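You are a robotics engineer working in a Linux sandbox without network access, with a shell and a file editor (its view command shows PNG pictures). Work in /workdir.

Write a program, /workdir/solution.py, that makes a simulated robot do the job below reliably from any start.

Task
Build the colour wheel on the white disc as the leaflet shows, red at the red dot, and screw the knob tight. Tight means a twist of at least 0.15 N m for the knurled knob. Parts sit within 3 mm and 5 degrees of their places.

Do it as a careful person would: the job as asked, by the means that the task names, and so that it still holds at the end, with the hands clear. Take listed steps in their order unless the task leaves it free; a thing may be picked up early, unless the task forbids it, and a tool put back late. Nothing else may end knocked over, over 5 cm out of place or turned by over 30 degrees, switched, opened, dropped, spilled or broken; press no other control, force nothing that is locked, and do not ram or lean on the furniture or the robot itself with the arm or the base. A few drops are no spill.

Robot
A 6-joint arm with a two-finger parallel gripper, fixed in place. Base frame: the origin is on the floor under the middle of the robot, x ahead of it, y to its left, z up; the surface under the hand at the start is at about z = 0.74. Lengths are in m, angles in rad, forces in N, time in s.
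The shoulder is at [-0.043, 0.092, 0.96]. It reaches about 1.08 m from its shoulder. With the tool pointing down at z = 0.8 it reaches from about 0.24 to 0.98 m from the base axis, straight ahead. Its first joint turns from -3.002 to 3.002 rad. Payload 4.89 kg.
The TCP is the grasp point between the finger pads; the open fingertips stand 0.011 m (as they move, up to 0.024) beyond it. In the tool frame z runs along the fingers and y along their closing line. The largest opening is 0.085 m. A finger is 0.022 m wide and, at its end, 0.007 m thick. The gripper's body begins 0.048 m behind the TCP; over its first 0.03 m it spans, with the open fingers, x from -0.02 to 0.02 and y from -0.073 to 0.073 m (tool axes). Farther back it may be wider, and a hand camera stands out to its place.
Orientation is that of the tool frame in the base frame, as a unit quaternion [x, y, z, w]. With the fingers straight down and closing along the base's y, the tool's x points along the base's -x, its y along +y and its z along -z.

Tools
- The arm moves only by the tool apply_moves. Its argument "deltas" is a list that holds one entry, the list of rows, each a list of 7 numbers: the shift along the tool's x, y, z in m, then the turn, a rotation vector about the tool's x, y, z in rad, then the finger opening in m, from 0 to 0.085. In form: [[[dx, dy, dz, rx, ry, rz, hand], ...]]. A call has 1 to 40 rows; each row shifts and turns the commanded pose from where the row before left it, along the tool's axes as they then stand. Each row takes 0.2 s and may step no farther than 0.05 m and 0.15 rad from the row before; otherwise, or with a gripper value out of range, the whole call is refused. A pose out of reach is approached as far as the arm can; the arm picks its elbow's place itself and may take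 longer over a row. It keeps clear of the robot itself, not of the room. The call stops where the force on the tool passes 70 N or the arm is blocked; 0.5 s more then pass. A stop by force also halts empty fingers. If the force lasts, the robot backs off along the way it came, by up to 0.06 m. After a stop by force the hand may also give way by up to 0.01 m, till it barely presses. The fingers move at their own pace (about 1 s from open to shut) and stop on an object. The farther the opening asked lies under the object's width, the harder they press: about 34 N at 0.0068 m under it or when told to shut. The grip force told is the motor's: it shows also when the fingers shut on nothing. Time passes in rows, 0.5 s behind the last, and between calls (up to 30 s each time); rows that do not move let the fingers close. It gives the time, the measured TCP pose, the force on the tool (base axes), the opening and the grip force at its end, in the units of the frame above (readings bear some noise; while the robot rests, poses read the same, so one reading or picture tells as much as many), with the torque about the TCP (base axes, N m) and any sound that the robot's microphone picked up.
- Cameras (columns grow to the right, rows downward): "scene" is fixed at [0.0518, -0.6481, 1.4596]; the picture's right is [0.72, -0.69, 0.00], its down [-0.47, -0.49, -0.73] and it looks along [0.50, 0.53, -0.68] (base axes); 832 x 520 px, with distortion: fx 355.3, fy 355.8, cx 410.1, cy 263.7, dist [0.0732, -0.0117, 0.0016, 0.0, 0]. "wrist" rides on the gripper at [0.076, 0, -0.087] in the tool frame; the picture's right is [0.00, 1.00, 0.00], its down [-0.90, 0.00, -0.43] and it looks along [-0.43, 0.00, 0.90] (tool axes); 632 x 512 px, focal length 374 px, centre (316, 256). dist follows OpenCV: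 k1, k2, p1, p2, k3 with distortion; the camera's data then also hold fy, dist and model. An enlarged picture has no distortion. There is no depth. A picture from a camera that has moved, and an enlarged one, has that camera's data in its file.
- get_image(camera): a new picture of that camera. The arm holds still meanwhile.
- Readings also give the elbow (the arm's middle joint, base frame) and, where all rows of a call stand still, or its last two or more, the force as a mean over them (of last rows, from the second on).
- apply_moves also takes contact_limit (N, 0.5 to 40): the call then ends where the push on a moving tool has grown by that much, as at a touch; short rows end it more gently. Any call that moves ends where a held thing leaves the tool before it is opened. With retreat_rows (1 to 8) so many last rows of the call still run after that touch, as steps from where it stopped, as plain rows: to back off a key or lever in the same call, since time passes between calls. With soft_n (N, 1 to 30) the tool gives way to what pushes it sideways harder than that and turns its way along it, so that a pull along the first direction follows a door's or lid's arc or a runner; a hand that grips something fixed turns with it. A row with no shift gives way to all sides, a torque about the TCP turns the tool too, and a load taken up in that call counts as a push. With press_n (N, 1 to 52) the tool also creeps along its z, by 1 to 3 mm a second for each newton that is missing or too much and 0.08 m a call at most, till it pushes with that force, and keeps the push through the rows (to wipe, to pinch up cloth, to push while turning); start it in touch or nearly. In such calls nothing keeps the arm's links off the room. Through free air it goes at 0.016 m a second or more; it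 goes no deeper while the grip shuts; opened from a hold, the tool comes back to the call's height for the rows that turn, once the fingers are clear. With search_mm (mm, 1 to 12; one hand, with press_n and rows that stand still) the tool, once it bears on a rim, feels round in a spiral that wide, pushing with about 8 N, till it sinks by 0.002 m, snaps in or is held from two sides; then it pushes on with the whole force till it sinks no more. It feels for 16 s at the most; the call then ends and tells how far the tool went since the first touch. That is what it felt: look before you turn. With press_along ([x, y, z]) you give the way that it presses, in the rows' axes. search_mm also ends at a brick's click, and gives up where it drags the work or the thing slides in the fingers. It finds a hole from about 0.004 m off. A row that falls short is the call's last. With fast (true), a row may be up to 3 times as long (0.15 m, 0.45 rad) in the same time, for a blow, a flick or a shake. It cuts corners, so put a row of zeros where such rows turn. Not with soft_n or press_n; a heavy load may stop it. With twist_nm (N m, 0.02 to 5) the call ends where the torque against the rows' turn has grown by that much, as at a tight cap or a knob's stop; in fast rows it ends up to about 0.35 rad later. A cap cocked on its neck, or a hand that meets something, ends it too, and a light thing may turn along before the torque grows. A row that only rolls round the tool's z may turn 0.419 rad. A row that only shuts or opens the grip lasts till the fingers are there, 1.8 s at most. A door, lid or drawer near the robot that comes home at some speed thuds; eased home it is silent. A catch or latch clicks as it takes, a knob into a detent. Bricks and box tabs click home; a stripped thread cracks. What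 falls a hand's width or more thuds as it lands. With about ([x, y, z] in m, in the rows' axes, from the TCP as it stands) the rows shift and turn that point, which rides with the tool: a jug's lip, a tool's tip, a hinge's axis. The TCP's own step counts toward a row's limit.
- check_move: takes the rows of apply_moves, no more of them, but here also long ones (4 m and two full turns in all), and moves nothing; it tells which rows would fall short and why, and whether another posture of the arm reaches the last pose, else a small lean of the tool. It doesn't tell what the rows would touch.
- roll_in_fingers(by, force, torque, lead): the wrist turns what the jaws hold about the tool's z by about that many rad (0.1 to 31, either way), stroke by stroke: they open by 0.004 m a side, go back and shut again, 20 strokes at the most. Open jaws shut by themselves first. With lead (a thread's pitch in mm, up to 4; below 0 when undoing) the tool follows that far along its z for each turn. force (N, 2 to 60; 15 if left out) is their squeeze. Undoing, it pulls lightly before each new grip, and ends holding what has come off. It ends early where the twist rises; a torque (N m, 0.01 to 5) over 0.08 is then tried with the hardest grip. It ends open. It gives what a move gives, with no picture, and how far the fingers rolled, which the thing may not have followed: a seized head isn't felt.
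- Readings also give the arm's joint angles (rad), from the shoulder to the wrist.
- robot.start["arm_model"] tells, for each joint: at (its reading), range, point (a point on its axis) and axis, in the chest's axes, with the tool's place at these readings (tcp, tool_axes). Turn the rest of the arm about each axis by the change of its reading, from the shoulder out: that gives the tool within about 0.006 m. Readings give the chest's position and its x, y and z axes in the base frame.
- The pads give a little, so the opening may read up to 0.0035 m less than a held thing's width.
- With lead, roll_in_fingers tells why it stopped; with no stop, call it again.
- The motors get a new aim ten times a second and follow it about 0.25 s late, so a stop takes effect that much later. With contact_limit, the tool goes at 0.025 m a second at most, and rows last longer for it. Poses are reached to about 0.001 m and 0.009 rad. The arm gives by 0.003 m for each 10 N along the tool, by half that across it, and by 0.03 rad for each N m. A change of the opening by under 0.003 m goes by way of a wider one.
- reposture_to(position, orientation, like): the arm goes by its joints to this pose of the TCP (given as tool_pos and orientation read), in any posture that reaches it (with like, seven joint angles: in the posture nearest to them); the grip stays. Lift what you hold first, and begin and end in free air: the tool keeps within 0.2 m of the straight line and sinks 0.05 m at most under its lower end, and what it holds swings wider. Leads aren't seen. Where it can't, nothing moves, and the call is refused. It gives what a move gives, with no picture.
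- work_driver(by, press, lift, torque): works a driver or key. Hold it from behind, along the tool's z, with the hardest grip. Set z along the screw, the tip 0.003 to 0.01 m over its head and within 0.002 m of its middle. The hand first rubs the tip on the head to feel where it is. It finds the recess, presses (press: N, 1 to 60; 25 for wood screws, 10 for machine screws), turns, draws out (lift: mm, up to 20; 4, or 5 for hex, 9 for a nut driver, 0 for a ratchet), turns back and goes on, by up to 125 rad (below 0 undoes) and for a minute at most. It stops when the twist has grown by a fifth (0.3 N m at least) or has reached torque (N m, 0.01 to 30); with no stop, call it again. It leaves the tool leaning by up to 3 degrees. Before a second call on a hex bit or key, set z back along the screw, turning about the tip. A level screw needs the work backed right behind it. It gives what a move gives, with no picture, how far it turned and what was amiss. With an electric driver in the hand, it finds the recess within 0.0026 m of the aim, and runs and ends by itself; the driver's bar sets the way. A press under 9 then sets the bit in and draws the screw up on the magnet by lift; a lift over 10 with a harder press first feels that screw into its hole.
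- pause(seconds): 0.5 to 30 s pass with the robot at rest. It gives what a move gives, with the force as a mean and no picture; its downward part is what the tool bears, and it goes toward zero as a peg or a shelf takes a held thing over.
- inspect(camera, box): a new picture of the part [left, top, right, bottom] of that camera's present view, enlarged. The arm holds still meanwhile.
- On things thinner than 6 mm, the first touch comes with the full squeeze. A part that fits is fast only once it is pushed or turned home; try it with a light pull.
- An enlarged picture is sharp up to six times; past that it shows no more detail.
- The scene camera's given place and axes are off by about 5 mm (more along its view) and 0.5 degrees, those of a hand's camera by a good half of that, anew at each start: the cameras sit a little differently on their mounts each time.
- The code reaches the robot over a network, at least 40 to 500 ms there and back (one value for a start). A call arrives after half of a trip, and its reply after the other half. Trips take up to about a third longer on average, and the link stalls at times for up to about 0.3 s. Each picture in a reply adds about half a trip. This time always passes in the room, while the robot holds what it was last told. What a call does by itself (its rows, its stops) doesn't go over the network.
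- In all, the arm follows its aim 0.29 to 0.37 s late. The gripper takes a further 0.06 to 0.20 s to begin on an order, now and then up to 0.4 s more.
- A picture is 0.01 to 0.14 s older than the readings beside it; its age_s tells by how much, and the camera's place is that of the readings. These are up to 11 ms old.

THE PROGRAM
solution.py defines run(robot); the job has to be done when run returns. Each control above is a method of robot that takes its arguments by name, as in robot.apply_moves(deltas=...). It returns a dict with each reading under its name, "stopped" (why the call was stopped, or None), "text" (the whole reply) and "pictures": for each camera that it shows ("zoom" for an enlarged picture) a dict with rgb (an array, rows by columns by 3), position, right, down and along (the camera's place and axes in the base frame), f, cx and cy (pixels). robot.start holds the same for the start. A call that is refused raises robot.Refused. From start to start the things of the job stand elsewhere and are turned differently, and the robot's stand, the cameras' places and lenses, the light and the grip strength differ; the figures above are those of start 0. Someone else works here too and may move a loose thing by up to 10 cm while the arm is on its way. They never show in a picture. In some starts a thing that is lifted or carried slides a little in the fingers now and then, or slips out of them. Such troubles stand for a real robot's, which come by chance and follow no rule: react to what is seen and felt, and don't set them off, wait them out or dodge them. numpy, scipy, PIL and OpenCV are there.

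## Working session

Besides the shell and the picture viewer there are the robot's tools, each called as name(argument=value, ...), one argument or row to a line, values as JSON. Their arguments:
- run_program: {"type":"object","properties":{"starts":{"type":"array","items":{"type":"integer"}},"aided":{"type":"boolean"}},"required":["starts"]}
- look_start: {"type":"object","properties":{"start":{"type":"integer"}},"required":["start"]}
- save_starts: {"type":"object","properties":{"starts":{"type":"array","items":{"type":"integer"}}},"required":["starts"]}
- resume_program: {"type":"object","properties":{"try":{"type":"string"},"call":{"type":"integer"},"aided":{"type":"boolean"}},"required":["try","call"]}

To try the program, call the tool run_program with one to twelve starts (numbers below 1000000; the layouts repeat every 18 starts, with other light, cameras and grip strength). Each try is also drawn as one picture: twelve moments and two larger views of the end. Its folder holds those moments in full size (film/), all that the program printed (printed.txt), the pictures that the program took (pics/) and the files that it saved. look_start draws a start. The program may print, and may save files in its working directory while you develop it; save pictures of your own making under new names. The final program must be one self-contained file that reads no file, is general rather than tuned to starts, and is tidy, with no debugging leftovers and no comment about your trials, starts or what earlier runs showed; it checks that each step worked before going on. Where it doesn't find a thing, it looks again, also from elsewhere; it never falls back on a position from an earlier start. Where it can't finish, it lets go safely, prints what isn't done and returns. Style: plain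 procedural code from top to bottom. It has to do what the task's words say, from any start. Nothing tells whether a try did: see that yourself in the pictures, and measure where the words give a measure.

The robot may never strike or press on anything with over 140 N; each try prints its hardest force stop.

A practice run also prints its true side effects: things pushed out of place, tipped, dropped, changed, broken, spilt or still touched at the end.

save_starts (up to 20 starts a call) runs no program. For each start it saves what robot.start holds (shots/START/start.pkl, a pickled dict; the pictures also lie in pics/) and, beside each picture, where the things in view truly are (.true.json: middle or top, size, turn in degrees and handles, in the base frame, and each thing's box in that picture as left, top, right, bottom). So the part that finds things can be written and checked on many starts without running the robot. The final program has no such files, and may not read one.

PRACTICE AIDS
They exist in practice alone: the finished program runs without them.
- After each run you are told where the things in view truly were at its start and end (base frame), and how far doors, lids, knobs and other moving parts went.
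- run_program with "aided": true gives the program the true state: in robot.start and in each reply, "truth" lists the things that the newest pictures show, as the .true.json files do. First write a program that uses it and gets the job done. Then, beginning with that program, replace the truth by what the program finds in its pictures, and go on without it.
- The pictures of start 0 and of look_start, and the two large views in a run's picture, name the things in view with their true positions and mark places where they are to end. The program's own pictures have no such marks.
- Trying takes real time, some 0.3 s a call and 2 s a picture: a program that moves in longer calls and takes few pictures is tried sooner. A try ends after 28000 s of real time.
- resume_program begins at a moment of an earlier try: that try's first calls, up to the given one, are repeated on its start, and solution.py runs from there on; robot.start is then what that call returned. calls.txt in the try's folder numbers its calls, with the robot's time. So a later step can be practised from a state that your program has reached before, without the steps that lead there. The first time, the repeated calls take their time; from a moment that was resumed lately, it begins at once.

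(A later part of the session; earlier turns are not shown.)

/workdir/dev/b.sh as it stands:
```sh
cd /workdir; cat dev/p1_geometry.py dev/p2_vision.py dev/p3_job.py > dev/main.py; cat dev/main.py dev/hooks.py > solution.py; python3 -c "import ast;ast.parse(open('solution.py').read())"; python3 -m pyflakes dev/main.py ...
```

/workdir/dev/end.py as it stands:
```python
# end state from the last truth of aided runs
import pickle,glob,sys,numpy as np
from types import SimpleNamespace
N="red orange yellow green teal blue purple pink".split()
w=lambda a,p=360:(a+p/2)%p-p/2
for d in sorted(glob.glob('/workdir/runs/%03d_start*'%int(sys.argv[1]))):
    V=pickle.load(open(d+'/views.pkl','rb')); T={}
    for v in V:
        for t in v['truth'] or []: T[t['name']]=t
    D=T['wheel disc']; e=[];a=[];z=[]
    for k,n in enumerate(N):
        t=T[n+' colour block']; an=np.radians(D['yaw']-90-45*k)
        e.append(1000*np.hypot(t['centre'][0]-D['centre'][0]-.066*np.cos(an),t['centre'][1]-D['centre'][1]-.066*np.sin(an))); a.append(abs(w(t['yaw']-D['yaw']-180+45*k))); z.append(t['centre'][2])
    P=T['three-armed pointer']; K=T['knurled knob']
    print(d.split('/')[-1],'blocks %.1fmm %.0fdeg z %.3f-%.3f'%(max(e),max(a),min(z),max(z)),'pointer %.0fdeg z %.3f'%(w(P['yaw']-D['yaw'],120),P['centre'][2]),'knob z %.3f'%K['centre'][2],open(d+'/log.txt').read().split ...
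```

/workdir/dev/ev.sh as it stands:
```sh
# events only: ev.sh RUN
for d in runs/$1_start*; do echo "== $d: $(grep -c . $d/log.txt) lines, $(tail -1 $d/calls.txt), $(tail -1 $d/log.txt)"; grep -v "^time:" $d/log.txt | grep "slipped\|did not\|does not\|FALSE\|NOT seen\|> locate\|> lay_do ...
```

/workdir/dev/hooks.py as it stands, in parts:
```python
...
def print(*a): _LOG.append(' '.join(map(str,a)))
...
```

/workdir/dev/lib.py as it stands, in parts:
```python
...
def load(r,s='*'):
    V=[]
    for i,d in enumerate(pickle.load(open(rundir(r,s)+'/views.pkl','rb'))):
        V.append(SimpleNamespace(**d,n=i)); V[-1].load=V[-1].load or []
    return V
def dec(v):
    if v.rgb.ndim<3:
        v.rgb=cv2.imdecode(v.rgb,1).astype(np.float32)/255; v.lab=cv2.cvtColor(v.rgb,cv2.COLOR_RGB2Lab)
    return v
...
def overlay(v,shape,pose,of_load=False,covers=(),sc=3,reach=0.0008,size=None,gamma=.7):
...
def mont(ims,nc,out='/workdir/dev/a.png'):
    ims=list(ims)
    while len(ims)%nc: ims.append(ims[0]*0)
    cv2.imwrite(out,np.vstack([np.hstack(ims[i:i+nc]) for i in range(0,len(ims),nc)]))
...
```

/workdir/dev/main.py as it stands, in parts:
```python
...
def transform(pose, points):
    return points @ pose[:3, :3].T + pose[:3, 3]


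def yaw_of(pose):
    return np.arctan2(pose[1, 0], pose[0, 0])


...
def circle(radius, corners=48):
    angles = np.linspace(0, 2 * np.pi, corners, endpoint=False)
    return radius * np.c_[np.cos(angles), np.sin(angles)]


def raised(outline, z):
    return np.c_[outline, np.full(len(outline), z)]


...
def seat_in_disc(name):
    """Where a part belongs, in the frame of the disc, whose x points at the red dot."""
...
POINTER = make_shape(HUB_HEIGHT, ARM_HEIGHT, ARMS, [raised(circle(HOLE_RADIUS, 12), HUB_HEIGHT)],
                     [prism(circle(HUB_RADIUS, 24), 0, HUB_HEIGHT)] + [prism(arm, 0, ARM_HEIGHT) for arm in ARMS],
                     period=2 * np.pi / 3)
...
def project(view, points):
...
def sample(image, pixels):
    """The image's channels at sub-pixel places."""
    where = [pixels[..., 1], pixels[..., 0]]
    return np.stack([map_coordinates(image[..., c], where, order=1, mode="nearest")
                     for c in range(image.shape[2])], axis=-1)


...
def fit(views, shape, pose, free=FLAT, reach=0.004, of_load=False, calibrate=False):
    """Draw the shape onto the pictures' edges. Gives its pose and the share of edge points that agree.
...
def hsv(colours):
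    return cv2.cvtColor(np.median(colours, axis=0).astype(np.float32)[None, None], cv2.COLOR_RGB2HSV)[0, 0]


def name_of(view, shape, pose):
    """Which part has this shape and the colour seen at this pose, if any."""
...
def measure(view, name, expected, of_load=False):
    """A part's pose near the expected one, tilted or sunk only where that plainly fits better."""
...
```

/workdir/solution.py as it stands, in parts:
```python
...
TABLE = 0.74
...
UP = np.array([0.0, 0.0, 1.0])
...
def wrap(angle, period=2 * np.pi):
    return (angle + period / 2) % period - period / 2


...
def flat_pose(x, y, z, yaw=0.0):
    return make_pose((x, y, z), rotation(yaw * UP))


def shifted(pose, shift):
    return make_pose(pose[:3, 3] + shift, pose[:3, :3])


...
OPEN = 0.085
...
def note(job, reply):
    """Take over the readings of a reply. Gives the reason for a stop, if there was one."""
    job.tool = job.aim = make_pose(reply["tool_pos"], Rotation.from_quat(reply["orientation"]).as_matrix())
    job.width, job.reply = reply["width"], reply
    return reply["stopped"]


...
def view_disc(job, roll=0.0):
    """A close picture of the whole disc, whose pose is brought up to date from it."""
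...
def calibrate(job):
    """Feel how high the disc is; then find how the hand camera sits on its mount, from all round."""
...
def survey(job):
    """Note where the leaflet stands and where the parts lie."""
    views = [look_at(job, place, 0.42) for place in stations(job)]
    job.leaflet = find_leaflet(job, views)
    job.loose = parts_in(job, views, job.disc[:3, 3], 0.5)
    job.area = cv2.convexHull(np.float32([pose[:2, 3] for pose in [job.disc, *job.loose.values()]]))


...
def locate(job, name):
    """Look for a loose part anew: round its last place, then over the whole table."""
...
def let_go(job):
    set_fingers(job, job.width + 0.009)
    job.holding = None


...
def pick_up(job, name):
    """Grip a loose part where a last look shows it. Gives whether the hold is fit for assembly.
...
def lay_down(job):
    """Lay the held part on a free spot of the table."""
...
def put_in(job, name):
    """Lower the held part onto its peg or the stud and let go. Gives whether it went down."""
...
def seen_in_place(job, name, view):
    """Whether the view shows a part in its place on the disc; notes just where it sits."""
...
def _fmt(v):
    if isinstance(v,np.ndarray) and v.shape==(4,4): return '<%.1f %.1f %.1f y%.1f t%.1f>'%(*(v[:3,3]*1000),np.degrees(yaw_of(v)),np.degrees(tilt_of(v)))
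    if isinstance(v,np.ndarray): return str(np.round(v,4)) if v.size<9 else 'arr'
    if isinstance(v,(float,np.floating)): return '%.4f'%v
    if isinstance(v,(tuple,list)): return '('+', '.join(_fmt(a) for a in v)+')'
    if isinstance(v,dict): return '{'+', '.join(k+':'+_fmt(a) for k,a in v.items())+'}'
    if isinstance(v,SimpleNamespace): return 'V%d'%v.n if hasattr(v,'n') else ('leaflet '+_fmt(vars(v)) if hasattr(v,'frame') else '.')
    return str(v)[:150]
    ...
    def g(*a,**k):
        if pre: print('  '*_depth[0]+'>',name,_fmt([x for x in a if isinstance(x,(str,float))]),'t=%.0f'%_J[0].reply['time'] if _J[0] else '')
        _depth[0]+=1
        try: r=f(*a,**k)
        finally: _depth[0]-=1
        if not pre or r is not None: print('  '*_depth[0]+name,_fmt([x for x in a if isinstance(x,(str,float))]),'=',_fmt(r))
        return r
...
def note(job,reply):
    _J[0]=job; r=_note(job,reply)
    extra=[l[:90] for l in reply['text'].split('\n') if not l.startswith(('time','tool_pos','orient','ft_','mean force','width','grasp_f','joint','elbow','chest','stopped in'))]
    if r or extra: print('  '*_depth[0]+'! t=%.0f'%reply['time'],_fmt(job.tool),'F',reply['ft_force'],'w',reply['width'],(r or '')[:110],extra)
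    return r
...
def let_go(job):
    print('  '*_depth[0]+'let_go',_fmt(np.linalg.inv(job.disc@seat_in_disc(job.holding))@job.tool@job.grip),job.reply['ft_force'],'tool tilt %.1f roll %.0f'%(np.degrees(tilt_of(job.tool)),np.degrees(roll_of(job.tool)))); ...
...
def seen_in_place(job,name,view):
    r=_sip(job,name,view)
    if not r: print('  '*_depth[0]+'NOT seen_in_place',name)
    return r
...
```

run_program(
  starts=[19,20,21,22,23,24,25,26],
  aided=true,
)

```text
start 19: the program ran to its end; ended at 1082 s after 407 calls; force stops 0; side effects: none; picture: runs/023_start19/film.png
truly, at the start (base frame, m): wheel disc middle [0.33, 0.66, 0.773], turned 0.0 degrees; red colour block middle [0.513, 0.625, 0.748], turned -105.0 degrees; orange colour block middle [0.155, 0.727, 0.748], turned 165.0 degrees; yellow colour block middle [0.588, 0.824, 0.748], turned 90.0 degrees; green colour block middle [0.058, 0.446, 0.748], turned -154.0 degrees; teal colour block middle [0.552, 0.498, 0.748], turned 87.0 degrees; blue colour block middle [0.011, 0.714, 0.748], turned -82.0 degrees; purple colour block middle [0.126, 0.574, 0.748], turned -88.0 degrees; pink colour block middle [0.654, 0.711, 0.748], turned -134.0 degrees; three-armed pointer middle [0.274, 0.451, 0.747], turned 67.0 degrees; knurled knob middle [0.44, 0.462, 0.748], turned 177.0 degrees; brass spacer middle [0.745, 0.52, 0.746], turned -5.0 degrees
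truly, at the end (base frame, m): wheel disc middle [0.33, 0.659, 0.773], turned 0.0 degrees; red colour block middle [0.329, 0.593, 0.77], turned 180.0 degrees; orange colour block middle [0.283, 0.613, 0.77], turned 134.0 degrees; yellow colour block middle [0.264, 0.659, 0.77], turned 90.0 degrees; green colour block middle [0.284, 0.706, 0.77], turned 45.0 degrees; teal colour block middle [0.33, 0.725, 0.77], turned 0.0 degrees; blue colour block middle [0.377, 0.705, 0.77], turned -45.0 degrees; purple colour block middle [0.396, 0.658, 0.77], turned -90.0 degrees; pink colour block middle [0.376, 0.612, 0.77], turned -135.0 degrees; three-armed pointer middle [0.33, 0.646, 0.786], turned 0.0 degrees; knurled knob middle [0.33, 0.659, 0.801], turned -173.0 degrees; leaflet middle [0.314, 0.908, 0.873], turned 6.0 degrees
['the wheel is built and the knob is tight']

start 20: the program ran to its end; ended at 685 s after 263 calls; force stops 0; side effects: none; picture: runs/023_start20/film.png
truly, at the start (base frame, m): wheel disc middle [0.646, 0.396, 0.773], turned -41.0 degrees; red colour block middle [0.738, 0.221, 0.748], turned -62.0 degrees; orange colour block middle [0.506, 0.52, 0.748], turned -49.0 degrees; yellow colour block middle [0.853, 0.246, 0.748], turned 80.0 degrees; green colour block middle [0.393, 0.587, 0.748], turned -110.0 degrees; teal colour block middle [0.544, 0.173, 0.748], turned 145.0 degrees; blue colour block middle [0.535, 0.621, 0.748], turned 17.0 degrees; purple colour block middle [0.435, 0.453, 0.748], turned -28.0 degrees; pink colour block middle [0.82, 0.099, 0.748], turned -71.0 degrees; three-armed pointer middle [0.347, 0.294, 0.747], turned 156.0 degrees; knurled knob middle [0.45, 0.232, 0.748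], turned 94.0 degrees; brass spacer middle [0.824, -0.018, 0.746], turned -50.0 degrees
truly, at the end (base frame, m): wheel disc middle [0.646, 0.397, 0.773], turned -40.0 degrees; red colour block middle [0.603, 0.346, 0.77], turned 140.0 degrees; orange colour block middle [0.58, 0.391, 0.77], turned 94.0 degrees; yellow colour block middle [0.595, 0.439, 0.77], turned 49.0 degrees; green colour block middle [0.641, 0.462, 0.77], turned 4.0 degrees; teal colour block middle [0.688, 0.447, 0.77], turned -40.0 degrees; blue colour block middle [0.711, 0.402, 0.77], turned -85.0 degrees; purple colour block middle [0.696, 0.354, 0.77], turned -131.0 degrees; pink colour block middle [0.651, 0.331, 0.77], turned -175.0 degrees; three-armed pointer middle [0.658, 0.394, 0.786], turned 80.0 degrees; knurled knob middle [0.646, 0.397, 0.801], turned 66.0 degrees; leaflet middle [0.819, 0.565, 0.873], turned -45.0 degrees
['the wheel is built and the knob is tight']

start 21: the program ran to its end; ended at 810 s after 311 calls; force stops 0; side effects: none; picture: runs/023_start21/film.png
truly, at the start (base frame, m): wheel disc middle [0.779, 0.479, 0.773], turned 134.0 degrees; red colour block middle [0.708, 0.15, 0.748], turned -29.0 degrees; orange colour block middle [0.528, 0.581, 0.748], turned -44.0 degrees; yellow colour block middle [0.82, 0.214, 0.748], turned -111.0 degrees; green colour block middle [0.413, 0.503, 0.748], turned -167.0 degrees; teal colour block middle [0.979, 0.248, 0.748], turned 153.0 degrees; blue colour block middle [0.612, 0.655, 0.748], turned -86.0 degrees; purple colour block middle [0.562, 0.401, 0.748], turned -45.0 degrees; pink colour block middle [0.942, 0.336, 0.748], turned 47.0 degrees; three-armed pointer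 middle [0.581, 0.263, 0.747], turned -77.0 degrees; knurled knob middle [0.724, 0.272, 0.748], turned 162.0 degrees
truly, at the end (base frame, m): wheel disc middle [0.777, 0.478, 0.773], turned 135.0 degrees; red colour block middle [0.824, 0.525, 0.77], turned -46.0 degrees; orange colour block middle [0.843, 0.478, 0.77], turned -90.0 degrees; yellow colour block middle [0.823, 0.431, 0.77], turned -136.0 degrees; green colour block middle [0.777, 0.412, 0.77], turned 179.0 degrees; teal colour block middle [0.73, 0.432, 0.77], turned 135.0 degrees; blue colour block middle [0.711, 0.479, 0.77], turned 89.0 degrees; purple colour block middle [0.731, 0.525, 0.77], turned 45.0 degrees; pink colour block middle [0.778, 0.544, 0.77], turned -1.0 degrees; three-armed pointer middle [0.764, 0.482, 0.786], turned -106.0 degrees; knurled knob middle [0.777, 0.478, 0.801], turned 166.0 degrees; leaflet middle [0.961, 0.635, 0.873], turned -45.0 degrees
['the wheel is built and the knob is tight']

start 22: the program ran to its end; ended at 843 s after 292 calls; force stops 0; side effects: none; picture: runs/023_start22/film.png
truly, at the start (base frame, m): wheel disc middle [0.665, 0.339, 0.773], turned -45.0 degrees; red colour block middle [0.792, 0.137, 0.748], turned 132.0 degrees; orange colour block middle [0.612, 0.539, 0.748], turned -34.0 degrees; yellow colour block middle [0.977, 0.212, 0.748], turned -60.0 degrees; green colour block middle [0.348, 0.21, 0.748], turned -39.0 degrees; teal colour block middle [0.611, 0.05, 0.748], turned -138.0 degrees; blue colour block middle [0.51, 0.632, 0.748], turned -115.0 degrees; purple colour block middle [0.46, 0.222, 0.748], turned -59.0 degrees; pink colour block middle [0.845, 0.224, 0.748], turned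 -138.0 degrees; three-armed pointer middle [0.453, 0.404, 0.747], turned 11.0 degrees; knurled knob middle [0.729, 0.091, 0.748], turned 148.0 degrees
truly, at the end (base frame, m): wheel disc middle [0.665, 0.34, 0.773], turned -44.0 degrees; red colour block middle [0.619, 0.292, 0.77], turned 136.0 degrees; orange colour block middle [0.599, 0.338, 0.77], turned 91.0 degrees; yellow colour block middle [0.617, 0.386, 0.77], turned 46.0 degrees; green colour block middle [0.663, 0.406, 0.77], turned 1.0 degrees; teal colour block middle [0.71, 0.387, 0.77], turned -44.0 degrees; blue colour block middle [0.73, 0.341, 0.77], turned -89.0 degrees; purple colour block middle [0.712, 0.294, 0.77], turned -134.0 degrees; pink colour block middle [0.666, 0.274, 0.77], turned -179.0 degrees; three-armed pointer middle [0.656, 0.331, 0.786], turned -43.0 degrees; knurled knob middle [0.665, 0.34, 0.801], turned 128.0 degrees; leaflet middle [0.845, 0.525, 0.873], turned -44.0 degrees
['the wheel is built and the knob is tight']

start 23: the program ran to its end; ended at 722 s after 272 calls; force stops 0; side effects: none; picture: runs/023_start23/film.png
truly, at the start (base frame, m): wheel disc middle [0.746, 0.342, 0.773], turned -50.0 degrees; red colour block middle [0.817, 0.14, 0.748], turned -41.0 degrees; orange colour block middle [0.659, 0.514, 0.748], turned -50.0 degrees; yellow colour block middle [1.025, 0.218, 0.748], turned -54.0 degrees; green colour block middle [0.401, 0.216, 0.748], turned -67.0 degrees; teal colour block middle [0.668, 0.107, 0.748], turned 65.0 degrees; blue colour block middle [0.561, 0.62, 0.748], turned 84.0 degrees; purple colour block middle [0.494, 0.497, 0.748], turned 71.0 degrees; pink colour block middle [0.919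, 0.11, 0.748], turned -123.0 degrees; three-armed pointer middle [0.538, 0.223, 0.747], turned 44.0 degrees; knurled knob middle [0.652, 0.199, 0.748], turned 180.0 degrees
truly, at the end (base frame, m): wheel disc middle [0.746, 0.342, 0.773], turned -50.0 degrees; red colour block middle [0.696, 0.3, 0.77], turned 130.0 degrees; orange colour block middle [0.681, 0.348, 0.77], turned 85.0 degrees; yellow colour block middle [0.704, 0.392, 0.77], turned 40.0 degrees; green colour block middle [0.752, 0.408, 0.77], turned -5.0 degrees; teal colour block middle [0.797, 0.385, 0.77], turned -50.0 degrees; blue colour block middle [0.812, 0.336, 0.77], turned -95.0 degrees; purple colour block middle [0.789, 0.291, 0.77], turned -140.0 degrees; pink colour block middle [0.74, 0.276, 0.77], turned 175.0 degrees; three-armed pointer middle [0.758, 0.337, 0.786], turned 71.0 degrees; knurled knob middle [0.746, 0.342, 0.801], turned -175.0 degrees; leaflet middle [0.925, 0.529, 0.873], turned -45.0 degrees
['the wheel is built and the knob is tight']

start 24: the program ran to its end; ended at 767 s after 284 calls; force stops 0; side effects: none; picture: runs/023_start24/film.png
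truly, at the start (base frame, m): wheel disc middle [0.793, 0.378, 0.773], turned 47.0 degrees; red colour block middle [0.877, 0.181, 0.748], turned 130.0 degrees; orange colour block middle [0.645, 0.551, 0.748], turned 154.0 degrees; yellow colour block middle [1.068, 0.278, 0.748], turned -123.0 degrees; green colour block middle [0.501, 0.546, 0.748], turned 38.0 degrees; teal colour block middle [0.665, 0.182, 0.748], turned 37.0 degrees; blue colour block middle [0.615, 0.675, 0.748], turned -72.0 degrees; purple colour block middle [0.585, 0.416, 0.748], turned 134.0 degrees; pink colour block middle [0.955, 0.252, 0.748], turned -60.0 degrees; three-armed pointer middle [0.574, 0.257, 0.747], turned 167.0 degrees; knurled knob middle [0.817, 0.13, 0.748], turned -114.0 degrees
truly, at the end (base frame, m): wheel disc middle [0.793, 0.379, 0.773], turned 44.0 degrees; red colour block middle [0.838, 0.331, 0.77], turned -136.0 degrees; orange colour block middle [0.791, 0.313, 0.77], turned 179.0 degrees; yellow colour block middle [0.745, 0.333, 0.77], turned 134.0 degrees; green colour block middle [0.727, 0.38, 0.77], turned 89.0 degrees; teal colour block middle [0.747, 0.427, 0.77], turned 43.0 degrees; blue colour block middle [0.794, 0.445, 0.77], turned -1.0 degrees; purple colour block middle [0.84, 0.424, 0.77], turned -47.0 degrees; pink colour block middle [0.858, 0.378, 0.77], turned -91.0 degrees; three-armed pointer middle [0.78, 0.377, 0.786], turned -77.0 degrees; knurled knob middle [0.793, 0.379, 0.801], turned -119.0 degrees; leaflet middle [0.961, 0.565, 0.873], turned -45.0 degrees; thumb nut middle [1.061, 0.078, 0.748], turned -45.0 degrees
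['the wheel is built and the knob is tight']

start 25: the program ran to its end; ended at 769 s after 267 calls; force stops 0; side effects: none; picture: runs/023_start25/film.png
truly, at the start (base frame, m): wheel disc middle [0.735, 0.339, 0.773], turned -45.0 degrees; red colour block middle [0.812, 0.168, 0.748], turned 113.0 degrees; orange colour block middle [0.603, 0.478, 0.748], turned -29.0 degrees; yellow colour block middle [0.942, 0.283, 0.748], turned -42.0 degrees; green colour block middle [0.436, 0.485, 0.748], turned 73.0 degrees; teal colour block middle [0.736, 0.062, 0.748], turned 121.0 degrees; blue colour block middle [0.686, 0.558, 0.748], turned -44.0 degrees; purple colour block middle [0.482, 0.283, 0.748], turned 52.0 degrees; pink colour block middle [0.913, 0.21, 0.748], turned -45.0 degrees; three-armed pointer middle [0.572, 0.191, 0.747], turned 24.0 degrees; knurled knob middle [0.864, 0.093, 0.748], turned -37.0 degrees
truly, at the end (base frame, m): wheel disc middle [0.735, 0.34, 0.773], turned -45.0 degrees; red colour block middle [0.688, 0.294, 0.77], turned 135.0 degrees; orange colour block middle [0.669, 0.341, 0.77], turned 90.0 degrees; yellow colour block middle [0.689, 0.387, 0.77], turned 45.0 degrees; green colour block middle [0.735, 0.406, 0.77], turned 0.0 degrees; teal colour block middle [0.782, 0.386, 0.77], turned -45.0 degrees; blue colour block middle [0.801, 0.34, 0.77], turned -90.0 degrees; purple colour block middle [0.781, 0.293, 0.77], turned -135.0 degrees; pink colour block middle [0.735, 0.274, 0.77], turned 180.0 degrees; three-armed pointer middle [0.726, 0.331, 0.786], turned -45.0 degrees; knurled knob middle [0.735, 0.34, 0.801], turned -48.0 degrees; leaflet middle [0.905, 0.551,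 0.873], turned -45.0 degrees
['the wheel is built and the knob is tight']

start 26: the program ran to its end; ended at 720 s after 264 calls; force stops 0; side effects: none; picture: runs/023_start26/film.png
truly, at the start (base frame, m): wheel disc middle [0.685, -0.223, 0.773], turned -83.0 degrees; red colour block middle [0.503, -0.48, 0.748], turned -108.0 degrees; orange colour block middle [0.697, -0.005, 0.748], turned 103.0 degrees; yellow colour block middle [0.774, -0.469, 0.748], turned -85.0 degrees; green colour block middle [0.508, 0.045, 0.748], turned -123.0 degrees; teal colour block middle [0.415, -0.284, 0.748], turned -40.0 degrees; blue colour block middle [0.81, 0.048, 0.748], turned -108.0 degrees; purple colour block middle [0.608, -0.023, 0.748], turned -79.0 degrees; pink colour block middle [0.64, -0.448, 0.748], turned -175.0 degrees; three-armed pointer middle [0.388, -0.126, 0.747], turned 116.0 degrees; knurled knob middle [0.508, -0.161, 0.748], turned 37.0 degrees; brass spacer middle [0.52, -0.645, 0.746], turned -95.0 degrees
truly, at the end (base frame, m): wheel disc middle [0.684, -0.223, 0.773], turned -83.0 degrees; red colour block middle [0.619, -0.231, 0.77], turned 97.0 degrees; orange colour block middle [0.632, -0.183, 0.77], turned 52.0 degrees; yellow colour block middle [0.676, -0.158, 0.77], turned 7.0 degrees; green colour block middle [0.725, -0.171, 0.77], turned -38.0 degrees; teal colour block middle [0.75, -0.215, 0.77], turned -82.0 degrees; blue colour block middle [0.736, -0.264, 0.77], turned -128.0 degrees; purple colour block middle [0.692, -0.289, 0.77], turned -173.0 degrees; pink colour block middle [0.644, -0.275, 0.77], turned 142.0 degrees; three-armed pointer middle [0.689, -0.211, 0.786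], turned 157.0 degrees; knurled knob middle [0.684, -0.223, 0.801], turned 14.0 degrees; leaflet middle [0.929, -0.23, 0.873], turned -90.0 degrees
['the wheel is built and the knob is tight']
```

```bash
cd /workdir; python3 dev/end.py 23; sh dev/ev.sh 023 90
```

```text
023_start19 blocks 1.0mm 1deg z 0.770-0.770 pointer 0deg z 0.786 knob z 0.801 the wheel is built and the knob is tight
023_start20 blocks 1.1mm 1deg z 0.770-0.770 pointer 0deg z 0.786 knob z 0.801 the wheel is built and the knob is tight
023_start21 blocks 1.0mm 1deg z 0.770-0.770 pointer -1deg z 0.786 knob z 0.801 the wheel is built and the knob is tight
023_start22 blocks 1.0mm 0deg z 0.770-0.770 pointer 1deg z 0.786 knob z 0.801 the wheel is built and the knob is tight
023_start23 blocks 0.8mm 0deg z 0.770-0.770 pointer 1deg z 0.786 knob z 0.801 the wheel is built and the knob is tight
023_start24 blocks 1.0mm 1deg z 0.770-0.770 pointer -1deg z 0.786 knob z 0.801 the wheel is built and the knob is tight
023_start25 blocks 1.0mm 0deg z 0.770-0.770 pointer 0deg z 0.786 knob z 0.801 the wheel is built and the knob is tight
023_start26 blocks 0.6mm 1deg z 0.770-0.770 pointer 0deg z 0.786 knob z 0.801 the wheel is built and the knob is tight
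== runs/023_start19: 263 lines, 407 1081.7 s apply_moves, cpu 163 pictures 72
> lay_down () t=180;> locate (yellow) t=188;> lay_down () t=435;> locate (pink) t=443;NOT seen_in_place pointer;NOT seen_in_place pointer;the pointer part does not sit in its place;> locate (pointer) t=531;fallen_part (pointer) = <329.8 659.2 779.9 y36.5 t0.1>;> lay_down () t=584;> locate (pointer) t=593;NOT seen_in_place pointer;NOT seen_in_place pointer;the pointer part does not sit in its place;> locate (pointer) t=637;fallen_part (pointer) = <329.6 659.3 779.7 y36.8 t0.3>;> lay_down () t=693;> locate (pointer) t=702;NOT seen_in_place pointer;NOT seen_in_place pointer;the pointer part does not sit in its place;> locate (pointer) t=747;fallen_part (pointer) = <330.2 659.3 779.8 y36.7 t0.2>;> lay_down () t=796;> locate (pointer) t=804;the wheel is built and the knob is tight;
== runs/023_start20: 156 lines, 263 685.3 s apply_moves, cpu 73 pictures 42
> press () t=336;the wheel is built and the knob is tight;
== runs/023_start21: 182 lines, 311 810.3 s apply_moves, cpu 83 pictures 48
> press () t=131;> locate (green) t=242;> lay_down () t=307;> locate (teal) t=315;> press () t=402;> lay_down () t=497;> locate (pink) t=505;> press () t=629;the wheel is built and the knob is tight;
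== runs/023_start22: 183 lines, 292 842.7 s apply_moves, cpu 79 pictures 48
> locate (orange) t=142;> lay_down () t=217;> locate (yellow) t=227;> press () t=274;> press () t=375;> press () t=400;the knob part slipped out of the fingers;hover FALSE None <0.3 0.0 25.0 y-179.9 t0.4>;> locate (knob) t=623;the wheel is built and the knob is tight;
== runs/023_start23: 158 lines, 272 722.5 s apply_moves, cpu 76 pictures 43
> lay_down () t=184;> locate (yellow) t=192;the wheel is built and the knob is tight;
== runs/023_start24: 169 lines, 284 767.2 s apply_moves, cpu 78 pictures 45
> lay_down () t=184;> locate (yellow) t=193;> lay_down () t=446;> locate (pink) t=453;the wheel is built and the knob is tight;
== runs/023_start25: 159 lines, 267 768.4 s apply_moves, cpu 75 pictures 43
> lay_down () t=199;> locate (yellow) t=208;the wheel is built and the knob is tight;
== runs/023_start26: 161 lines, 264 720.1 s apply_moves, cpu 75 pictures 43
the yellow part slipped out of the fingers;hover FALSE None <-0.2 0.0 24.9 y179.8 t0.1>;> locate (yellow) t=194;the wheel is built and the knob is tight;
```

```bash
cd /workdir; grep -n -B3 "NOT seen" runs/023_start19/log.txt | grep "seen_in_place (V\|fit_disc" | cut -c1-150 | head -8; grep -A3 "put_in (pointer) = True" runs/023_start19/log.txt | tail -3 | cut -c1-150; grep "fit_disc" runs/023_start24/log.txt | awk '{for(i=1;i<=NF;i++) if($i ~ /^y/) printf "%s ",$i}'; echo; cat > dev/t8.py <<'E'
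exec(open('/workdir/dev/lib.py').read())
import re
V=load(23,19); L=open('/workdir/runs/023_start19/log.txt').read().split('\n')
ns=[int(re.search(r'V(\d+)',L[i-1])[1]) for i,l in enumerate(L) if 'NOT seen' in l][:2]
ims=[]
for n in ns:
    v=dec(V[n]); P=v.disc@seat_in_disc('pointer'); p,a=fit([v],POINTER,P); print(n,a,name_of(v,POINTER,p), hsv(sample(v.rgb,project(v,transform(p,raised(circle(.008,16),.014))))))
    ims.append(overlay(v,POINTER,p,sc=3,size=(700,600),gamma=1))
mont(ims,2)
E
python3 dev/t8.py
```

```text
140-  fit fit_disc (V41) <330.1 659.6 739.9 y-89.8 t0.0> d [ 0. -0.  0.] [ 0.   0.  -0.1] ag 0.79 
141-  fit seen_in_place (V41) <330.1 659.0 779.3 y-83.5 t0.0> d [0.6 0.1 0. ] [0.  0.  6.3] ag 0.80 
143-  fit fit_disc (V42) <329.9 659.7 739.9 y-89.8 t0.0> d [-0.1 -0.2  0. ] [0.  0.  0.1] ag 0.80 
144-  fit seen_in_place (V42) <330.0 659.3 779.3 y-83.5 t0.0> d [0.4 0.1 0. ] [0.  0.  6.3] ag 0.81 
171-  fit fit_disc (V50) <329.8 659.9 739.9 y-89.8 t0.0> d [ 0.  -0.1  0. ] [ 0.  0. -0.] ag 0.79 
172-  fit seen_in_place (V50) <329.7 659.4 779.3 y-83.2 t0.0> d [ 0.5 -0.1  0. ] [0.  0.  6.7] ag 0.84 
174-  fit fit_disc (V51) <329.9 659.4 739.9 y-89.8 t0.0> d [0.4 0.1 0. ] [0. 0. 0.] ag 0.79 
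175-  fit seen_in_place (V51) <329.8 659.0 779.3 y-83.2 t0.0> d [ 0.4 -0.1  0. ] [0.  0.  6.6] ag 0.80 
  fit fit_disc (V68) <330.6 659.4 739.9 y-89.8 t0.0> d [-0.1 -0.3  0. ] [ 0.  0. -0.] ag 0.84 
  fit seen_in_place (V68) <330.2 659.6 779.3 y-89.6 t0.0> d [-0.2 -0.4  0. ] [0.  0.  0.2] ag 0.85 
> fit_part (knob) t=844
y-42.9 y-42.9 y-42.9 y-42.9 y-42.9 y-42.9 y-43.0 y-42.9 y-42.8 y-42.9 y-43.0 y-42.9 y-42.9 y-42.9 y-43.2 y-42.9 y-43.0 y-42.9 y-42.8 y-42.9 y-42.9 y-46.4 
41 0.8013245033112583 pointer [31.687428    0.18366566  0.2522807 ]
42 0.8092105263157895 pointer [33.102806    0.17615074  0.36280808]
```

View /workdir/dev/a.png

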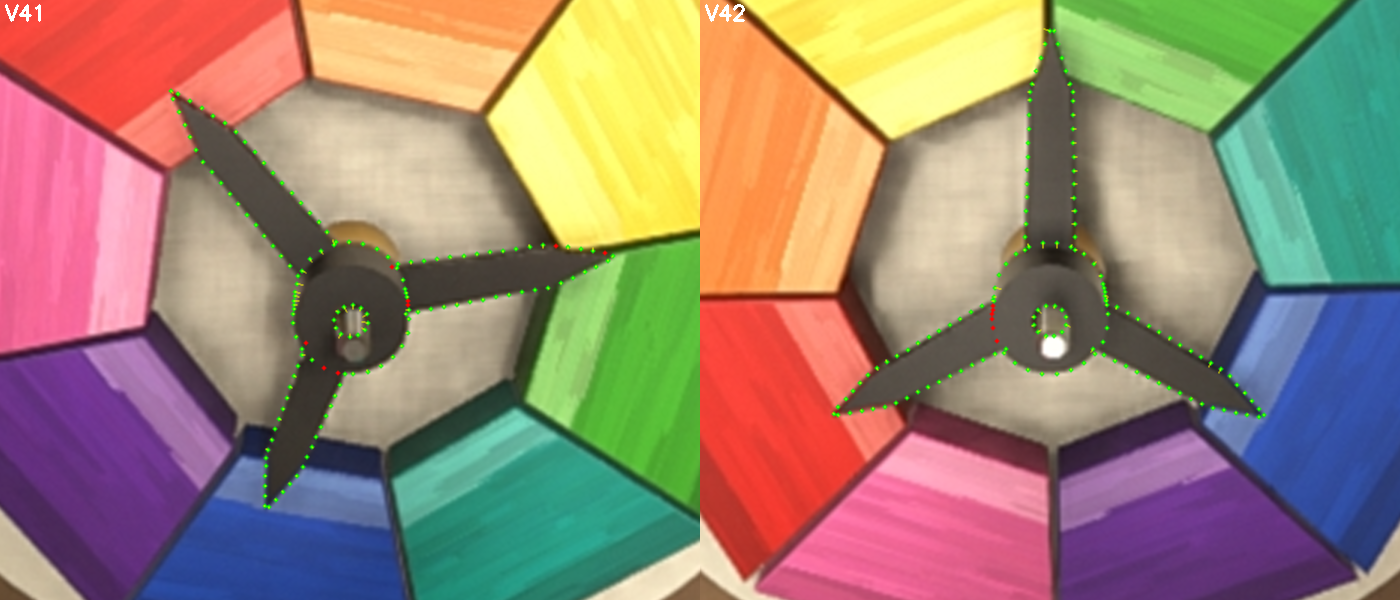

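```bash
cd /workdir; sed -n '128,141p;160,172p;192,204p;224,238p' runs/023_start19/log.txt | grep "measure\|let_go\|plan_grip\|seen_in" | cut -c1-170
```

```text
  fit seen_in_place (V38) <376.9 613.4 761.9 y-134.0 t0.0> d [-0.1  0.1  0. ] [0.  0.  0.8] ag 0.98 
    plan_grip (pointer) = ((0.0000, (0, 0), 0.0000, 0.0220, 0.0340, 0.0058, True), 0.0000, True)
    measure pointer V39 <261.8 456.8 739.9 y96.8 t0.0> d [ 0.5 -0.5  0. ] [ 0.   0.  -0.1] ag 0.94
    measure pointer V40 <331.1 661.1 818.0 y30.6 t0.1> d [ 0.3 -0.2 -0. ] [0.  0.  0.5] ag 0.84
    let_go <-0.0 0.4 -0.7 y119.9 t0.1> [0.6, 0.5, 3.8] tool tilt 0.1 roll 27
  fit seen_in_place (V41) <330.1 659.0 779.3 y-83.5 t0.0> d [0.6 0.1 0. ] [0.  0.  6.3] ag 0.80 
    plan_grip (pointer) = ((0.0000, (0, 0), 0.0000, 0.0220, 0.0340, 0.0058, True), 0.0000, True)
    measure pointer V48 <152.2 607.3 739.9 y97.7 t0.0> d [ 0.1 -0.2  0. ] [ 0.   0.  -0.1] ag 0.95
    measure pointer V49 <329.6 659.6 818.9 y30.6 t0.3> d [-0.2  0.1 -0. ] [ 0.  -0.   0.4] ag 0.85
    let_go <0.6 -0.3 -0.6 y120.0 t0.2> [-0.5, 0.1, 4.4] tool tilt 0.5 roll 27
  fit seen_in_place (V50) <329.7 659.4 779.3 y-83.2 t0.0> d [ 0.5 -0.1  0. ] [0.  0.  6.7] ag 0.84 
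    plan_grip (pointer) = ((0.0000, (0, 0), 0.0000, 0.0220, 0.0340, 0.0058, True), 0.0000, True)
    measure pointer V57 <152.0 608.8 739.9 y98.0 t0.0> d [ 0.2 -0.3  0. ] [ 0.   0.  -0.1] ag 0.95
    measure pointer V58 <331.3 658.4 816.5 y30.8 t0.1> d [ 0.3  0.1 -0. ] [-0.   0.   0.3] ag 0.89
    let_go <0.3 0.3 -0.1 y120.1 t0.1> [0.1, 2.2, 5.5] tool tilt 0.3 roll 27
  fit seen_in_place (V59) <330.2 659.6 779.3 y-83.3 t0.0> d [0.5 0.5 0. ] [0.  0.  6.5] ag 0.81 
  NOT seen_in_place pointer
    plan_grip (pointer) = ((0.0000, (0, 0), 0.0000, 0.0220, 0.0340, 0.0058, True), 0.0000, True)
    measure pointer V66 <492.3 566.2 739.9 y69.5 t0.0> d [ 0.3 -0.3  0. ] [ 0.  0. -0.] ag 0.93
    measure pointer V67 <330.1 658.9 819.0 y30.7 t0.1> d [ 0.1 -0.6  0. ] [-0.  -0.   0.2] ag 0.82
    let_go <-0.1 -0.1 -0.4 y120.0 t0.1> [-0.4, -0.7, 4.5] tool tilt 0.2 roll 26
  fit seen_in_place (V68) <330.2 659.6 779.3 y-89.6 t0.0> d [-0.2 -0.4  0. ] [0.  0.  0.2] ag 0.85 
    plan_grip (knob) = ((0, (0, 0), 0.5236, 0.0275, 0.0400, 0.0030, True), 0.0000, True)
    measure knob V69 <439.6 461.5 739.9 y0.0 t0.0> d [-0.1 -0.1  0. ] [0. 0. 0.] ag 0.91
```

```bash
cd /workdir; cat > dev/t8.py <<'E'
exec(open('/workdir/dev/lib.py').read())
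V=load(23,19)
for n in (39,40,41,48,49,50,57,58,59,66,67,68):
    print(n,[(t['yaw'],t['tilt'],t['foot_top_z']) for t in V[n].truth if 'pointer' in t['name']],np.degrees(yaw_of(V[n].tool)).round(1),V[n].opening)
ims=[]
for n in (40,67):
    v=dec(V[n]); p,a=measure(v,'pointer',v.tool@v.grip,True); ims.append(overlay(v,POINTER,p,of_load=True,sc=1.3,gamma=.7))
mont(ims,2)
E
python3 dev/t8.py
```

```text
39 [(67.0, 0, [0.74, 0.754])] -83.1 0.0855
40 [(1.0, 0, [0.818, 0.833])] -149.7 0.0214
41 [(6.0, 0, [0.779, 0.793])] -122.9 0.0853
48 [(68.0, 0, [0.74, 0.754])] -82.1 0.0849
49 [(1.0, 0, [0.819, 0.833])] -149.6 0.0212
50 [(7.0, 0, [0.779, 0.793])] -123.3 0.0848
57 [(68.0, 0, [0.74, 0.754])] -81.7 0.085
58 [(1.0, 0, [0.817, 0.831])] -149.7 0.0215
59 [(7.0, 0, [0.779, 0.793])] -122.9 0.0851
66 [(39.0, 0, [0.74, 0.754])] -110.8 0.0851
67 [(1.0, 0, [0.819, 0.833])] -149.1 0.0212
68 [(0.0, 0, [0.779, 0.793])] -123.3 0.0853
```

View /workdir/dev/a.png

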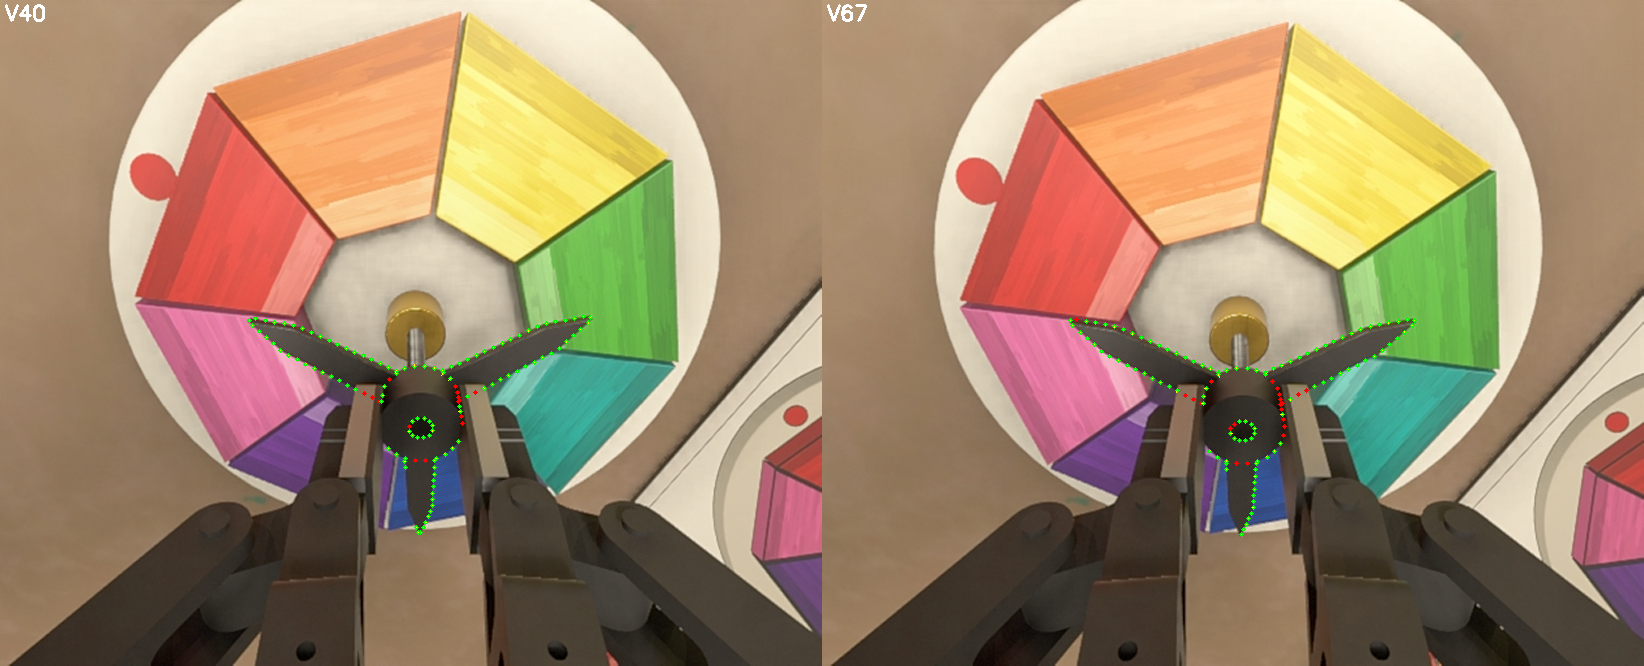

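```bash
cd /workdir; for f in runs/01[5-9]_*/log.txt runs/02*/log.txt; do grep -B3 -A2 "put_in (pointer) = True" $f | grep "let_go\|seen_in" | sed 's/.*let_go <\([^>]*\)> \(\[[^]]*\]\).*roll/\1 \2 roll/; s/.*d \[.*\] \[\(.*\)\] ag.*/ => \1/' | tr '\n' ' ' | sed "s|^|$(dirname $f | cut -c6-) |"; echo; done | grep "=>" | cut -c1-120; awk '$2>490 && $2<532' runs/023_start19/calls.txt | tr '\n' ';'; sed -n 133,139p runs/023_start19/log.txt | cut -c1-150
```

```text
018_start10 0.1 -0.0 -0.1 y-119.9 t0.2 [1.4, 0.1, 3.5] roll 39  =>  0.   0.  -0.1 
018_start13 -0.1 0.0 -0.5 y-120.0 t0.1 [-0.7, -1.3, 2.8] roll 35  => 0.  0.  0.1 
018_start14 -0.2 -0.2 -0.3 y-120.2 t0.0 [-1.1, -1.8, -0.5] roll 28  =>  0.   0.  -0.8 
018_start15 -0.4 -0.4 -0.5 y-119.8 t0.3 [-0.6, 0.0, 4.7] roll 40  => 0. 0. 0. 
018_start16 -0.2 0.1 -0.4 y119.7 t0.2 [1.2, -2.1, 4.0] roll 22  =>  0.   0.  -0.3 
018_start17 -0.1 -0.1 -0.5 y-120.4 t0.1 [0.2, 0.4, 3.6] roll 33  =>  0.   0.  -0.1 
018_start9 0.5 0.4 -0.5 y120.0 t0.2 [-1.4, 0.0, 4.1] roll 36  =>  0.   0.  -0.2 
020_start12 -0.8 -0.4 -0.4 y120.0 t0.2 [-0.2, -1.2, 3.7] roll 24  =>  0.   0.  -0.4 
022_start18 -0.3 -0.4 -0.4 y119.7 t0.2 [2.6, -0.6, 3.5] roll 36  => 0.  0.  0.4 
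023_start19 -0.0 0.4 -0.7 y119.9 t0.1 [0.6, 0.5, 3.8] roll 27  => 0.  0.  6.3 0.6 -0.3 -0.6 y120.0 t0.2 [-0.5, 0.1, 4.4]
023_start20 -0.1 0.1 -0.7 y120.1 t0.2 [-0.8, -0.6, 5.0] roll 33  => 0.  0.  0.1 
023_start21 0.4 0.6 -0.3 y-0.1 t0.1 [0.3, -0.3, 2.9] roll -20  =>  0.   0.  -0.4 
023_start22 -0.8 -0.3 -0.6 y120.2 t0.1 [-1.0, -3.8, 5.5] roll 34  => 0.  0.  0.4 
023_start23 0.0 0.3 -0.5 y-120.0 t0.2 [2.1, -0.3, 2.7] roll 37  => 0.  0.  0.6 
023_start24 -0.5 0.8 -0.5 y-120.1 t0.1 [-2.4, -0.8, 6.9] roll -59  =>  0.   0.  -0.3 
023_start25 -0.9 -0.2 -0.5 y120.0 t0.4 [-0.3, 0.9, 5.6] roll 32  => 0.  0.  0.3 
023_start26 0.2 0.2 -0.5 y-120.0 t0.2 [0.0, -1.2, 4.1] roll 21  =>  0.   0.  -0.1 
235 490.2 s apply_moves;236 490.4 s get_image;237 493.1 s apply_moves;238 494.7 s apply_moves;239 494.8 s get_image;240 497.3 s apply_moves;241 499.2 s apply_moves;242 501.1 s apply_moves;243 503.7 s apply_moves;244 505.2 s apply_moves;245 506.6 s apply_moves;246 510.0 s apply_moves;247 511.1 s apply_moves;248 511.2 s get_image;249 515.8 s apply_moves;250 517.9 s apply_moves;251 521.9 s apply_moves;252 523.6 s apply_moves;253 525.5 s apply_moves;254 527.3 s apply_moves;255 527.4 s get_image;256 531.4 s apply_moves;257 531.5 s get_image;    measure pointer V39 <261.8 456.8 739.9 y96.8 t0.0> d [ 0.5 -0.5  0. ] [ 0.   0.  -0.1] ag 0.94
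  pick_up (pointer) = True
  > put_in (pointer) t=505
    measure pointer V40 <331.1 661.1 818.0 y30.6 t0.1> d [ 0.3 -0.2 -0. ] [0.  0.  0.5] ag 0.84
    fit fit_disc (V40) <330.1 659.6 739.9 y-89.8 t0.0> d [0.3 0.3 0. ] [0. 0. 0.] ag 0.86 
    let_go <-0.0 0.4 -0.7 y119.9 t0.1> [0.6, 0.5, 3.8] tool tilt 0.1 roll 27
  put_in (pointer) = True
```

```bash
cd /workdir; sh dev/b.sh; cat >> solution.py <<'E'

def _peek(job,tag):
    r=job.robot.get_image(camera='wrist')
    print('PEEK',tag,[(t['yaw'],t['tilt'],t['foot_top_z']) for t in r['truth'] if 'pointer' in t['name']],'tool',_fmt(job.tool),job.width,job.reply['ft_torque'])
_mv=move; _ON=[False]
def move(job,*a,**k):
    r=_mv(job,*a,**k)
    if _ON[0]: _peek(job,str(k))
    return r
_hv=hover
def hover(job,name,h):
    r=_hv(job,name,h); _ON[0]=True; return r
def _run(robot):
    job = SimpleNamespace(robot=robot, table=TABLE, mount=np.zeros(6), opening=OPEN, holding=None, grip=None,
                          held_width=0.0, disc=None, leaflet=None, area=None, loose={}, fitted={}, failed=[])
    note(job, robot.start); calibrate(job); survey(job)
    for i in range(2):
        pick_up(job,'pointer'); put_in(job,'pointer'); v=view_disc(job); _ON[0]=False
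        seen_in_place(job,'pointer',v); job.fitted.clear(); job.loose['pointer']=job.disc@seat_in_disc('pointer')
        pick_up(job,'pointer'); lay_down(job); locate(job,'pointer')
E
```

```text
(no output)
```

run_program(
  starts=[19],
  aided=true,
)

```text
start 19: the program crashed; ended at 117 s after 56 calls; force stops 0; side effects: none; picture: runs/024_start19/film.png
truly, at the start (base frame, m): wheel disc middle [0.33, 0.66, 0.773], turned 0.0 degrees; red colour block middle [0.513, 0.625, 0.748], turned -105.0 degrees; orange colour block middle [0.155, 0.727, 0.748], turned 165.0 degrees; yellow colour block middle [0.588, 0.824, 0.748], turned 90.0 degrees; green colour block middle [0.058, 0.446, 0.748], turned -154.0 degrees; teal colour block middle [0.552, 0.498, 0.748], turned 87.0 degrees; blue colour block middle [0.011, 0.714, 0.748], turned -82.0 degrees; purple colour block middle [0.126, 0.574, 0.748], turned -88.0 degrees; pink colour block middle [0.654, 0.711, 0.748], turned -134.0 degrees; three-armed pointer middle [0.274, 0.451, 0.747], turned 67.0 degrees; knurled knob middle [0.44, 0.462, 0.748], turned 177.0 degrees; brass spacer middle [0.745, 0.52, 0.746], turned -5.0 degrees
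truly, at the end (base frame, m): wheel disc middle [0.33, 0.66, 0.773], turned 0.0 degrees; red colour block middle [0.513, 0.625, 0.748], turned -105.0 degrees; orange colour block middle [0.155, 0.727, 0.748], turned 165.0 degrees; yellow colour block middle [0.588, 0.824, 0.748], turned 90.0 degrees; green colour block middle [0.058, 0.446, 0.748], turned -154.0 degrees; teal colour block middle [0.552, 0.498, 0.748], turned 87.0 degrees; blue colour block middle [0.011, 0.714, 0.748], turned -82.0 degrees; purple colour block middle [0.126, 0.574, 0.748], turned -88.0 degrees; pink colour block middle [0.654, 0.711, 0.748], turned -134.0 degrees; three-armed pointer middle [0.331, 0.647, 0.786], turned 8.0 degrees; knurled knob middle [0.44, 0.462, 0.748], turned 177.0 degrees; leaflet middle [0.314, 0.908, 0.873], turned 6.0 degrees; thumb nut middle [0.745, 0.655, 0.748], turned 0.0 degrees; pressure block middle [0.745, 0.585, 0.747], turned 4.0 degrees
[]
Traceback (most recent call last):
  File "solution.py", line 1176, in run
    try: _run(robot)
         ~~~~^^^^^^^
  File "solution.py", line 1198, in _run
    pick_up(job,'pointer'); lay_down(job); locate(job,'pointer')
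                            ~~~~~~~~^^^^^
  File "solution.py", line 1128, in g
    try: r=f(*a,**k)
           ~^^^^^^^^
  File "solution.py", line 942, in lay_down
    carry(job, goal)
    ~~~~~^^^^^^^^^^^
  File "solution.py", line 924, in carry
    middle, load = (tool @ job.grip)[:2, 3], np.vstack(bodies(job.holding, tool @ job.grip))
                                                       ~~~~~~^^^^^^^^^^^^^^^^^^^^^^^^^^^^^^
  File "solution.py", line 514, in bodies
    return [transform(pose, solid) for solid in SHAPES[name].solids]
                                                ~~~~~~^^^^^^
KeyError: None
```

```bash
cd /workdir; grep "PEEK\|let_go\|seen_in" runs/024_start19/log.txt | cut -c1-170
```

```text
PEEK {'step': 0.0008} [(0.0, 0, [0.809, 0.823])] tool <330.0 659.5 838.2 y-150.2 t0.5> 0.0212 [0.01, -0.01, -0.02]
PEEK {'step': 0.0008} [(0.0, 0, [0.808, 0.822])] tool <329.2 659.8 837.5 y-150.2 t0.5> 0.0212 [0.0, 0.0, -0.02]
PEEK {'step': 0.002, 'contact_limit': 7.0} [(8.0, 0, [0.779, 0.793])] tool <328.6 659.4 808.4 y-150.7 t0.3> 0.0203 [-0.04, -0.04, 0.0]
  let_go <0.5 -1.0 -0.2 y119.7 t0.4> [-1.0, -1.1, 4.7] tool tilt 0.3 roll 28
PEEK {'still': 2} [(8.0, 0, [0.779, 0.793])] tool <328.6 659.4 808.4 y-150.7 t0.3> 0.0297 [0.03, 0.02, -0.02]
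PEEK {'step': 0.015} [(8.0, 0, [0.779, 0.793])] tool <328.9 659.4 844.0 y-150.7 t0.4> 0.0853 [0.02, -0.01, 0.02]
PEEK {'step': 0.04, 'still': 1} [(8.0, 0, [0.779, 0.793])] tool <328.8 659.8 902.2 y-123.1 t0.4> 0.0853 [0.01, 0.0, 0.0]
fit seen_in_place (V13) <329.4 659.7 779.3 y-81.8 t0.0> d [-0.  -0.4  0. ] [0.  0.  8.1] ag 0.87 
NOT seen_in_place pointer
```

```bash
cd /workdir; sh dev/b.sh; cat >> solution.py <<'E'

def _peek(job):
    r=job.robot.get_image(camera='wrist')
    return [t['yaw'] for t in r['truth'] if 'pointer' in t['name']][0]
def _run(robot):
    job = SimpleNamespace(robot=robot, table=TABLE, mount=np.zeros(6), opening=OPEN, holding=None, grip=None,
                          held_width=0.0, disc=None, leaflet=None, area=None, loose={}, fitted={}, failed=[])
    note(job, robot.start); calibrate(job); survey(job)
    for yaw in range(-30,31,5):
        globals()['holds']=lambda name:[(0,(0,0),np.radians(yaw+k*120),.022,.034,.0058,True) for k in (0,)]
        y0=None
        for i in range(3):
            pick_up(job,'pointer')
            if job.holding: break
        w=job.width; y1=_peek(job); p0=job.aim; g=job.tool@job.grip
        move(job,shifted(p0,.01*UP),step=.005); move(job,shifted(p0,-.003*UP),step=.002,contact_limit=7.)
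        print('PEEK',yaw,'planned %.1f'%np.degrees(wrap(yaw_of(g)-np.radians(30),2*np.pi/3)),'gripped',wrap(y1,120),w,'after',wrap(_peek(job),120),job.width)
        let_go(job); job.loose['pointer']=flat_pose(*g[:3,3],np.radians(_peek(job)+30))
E
```

```text
(no output)
```

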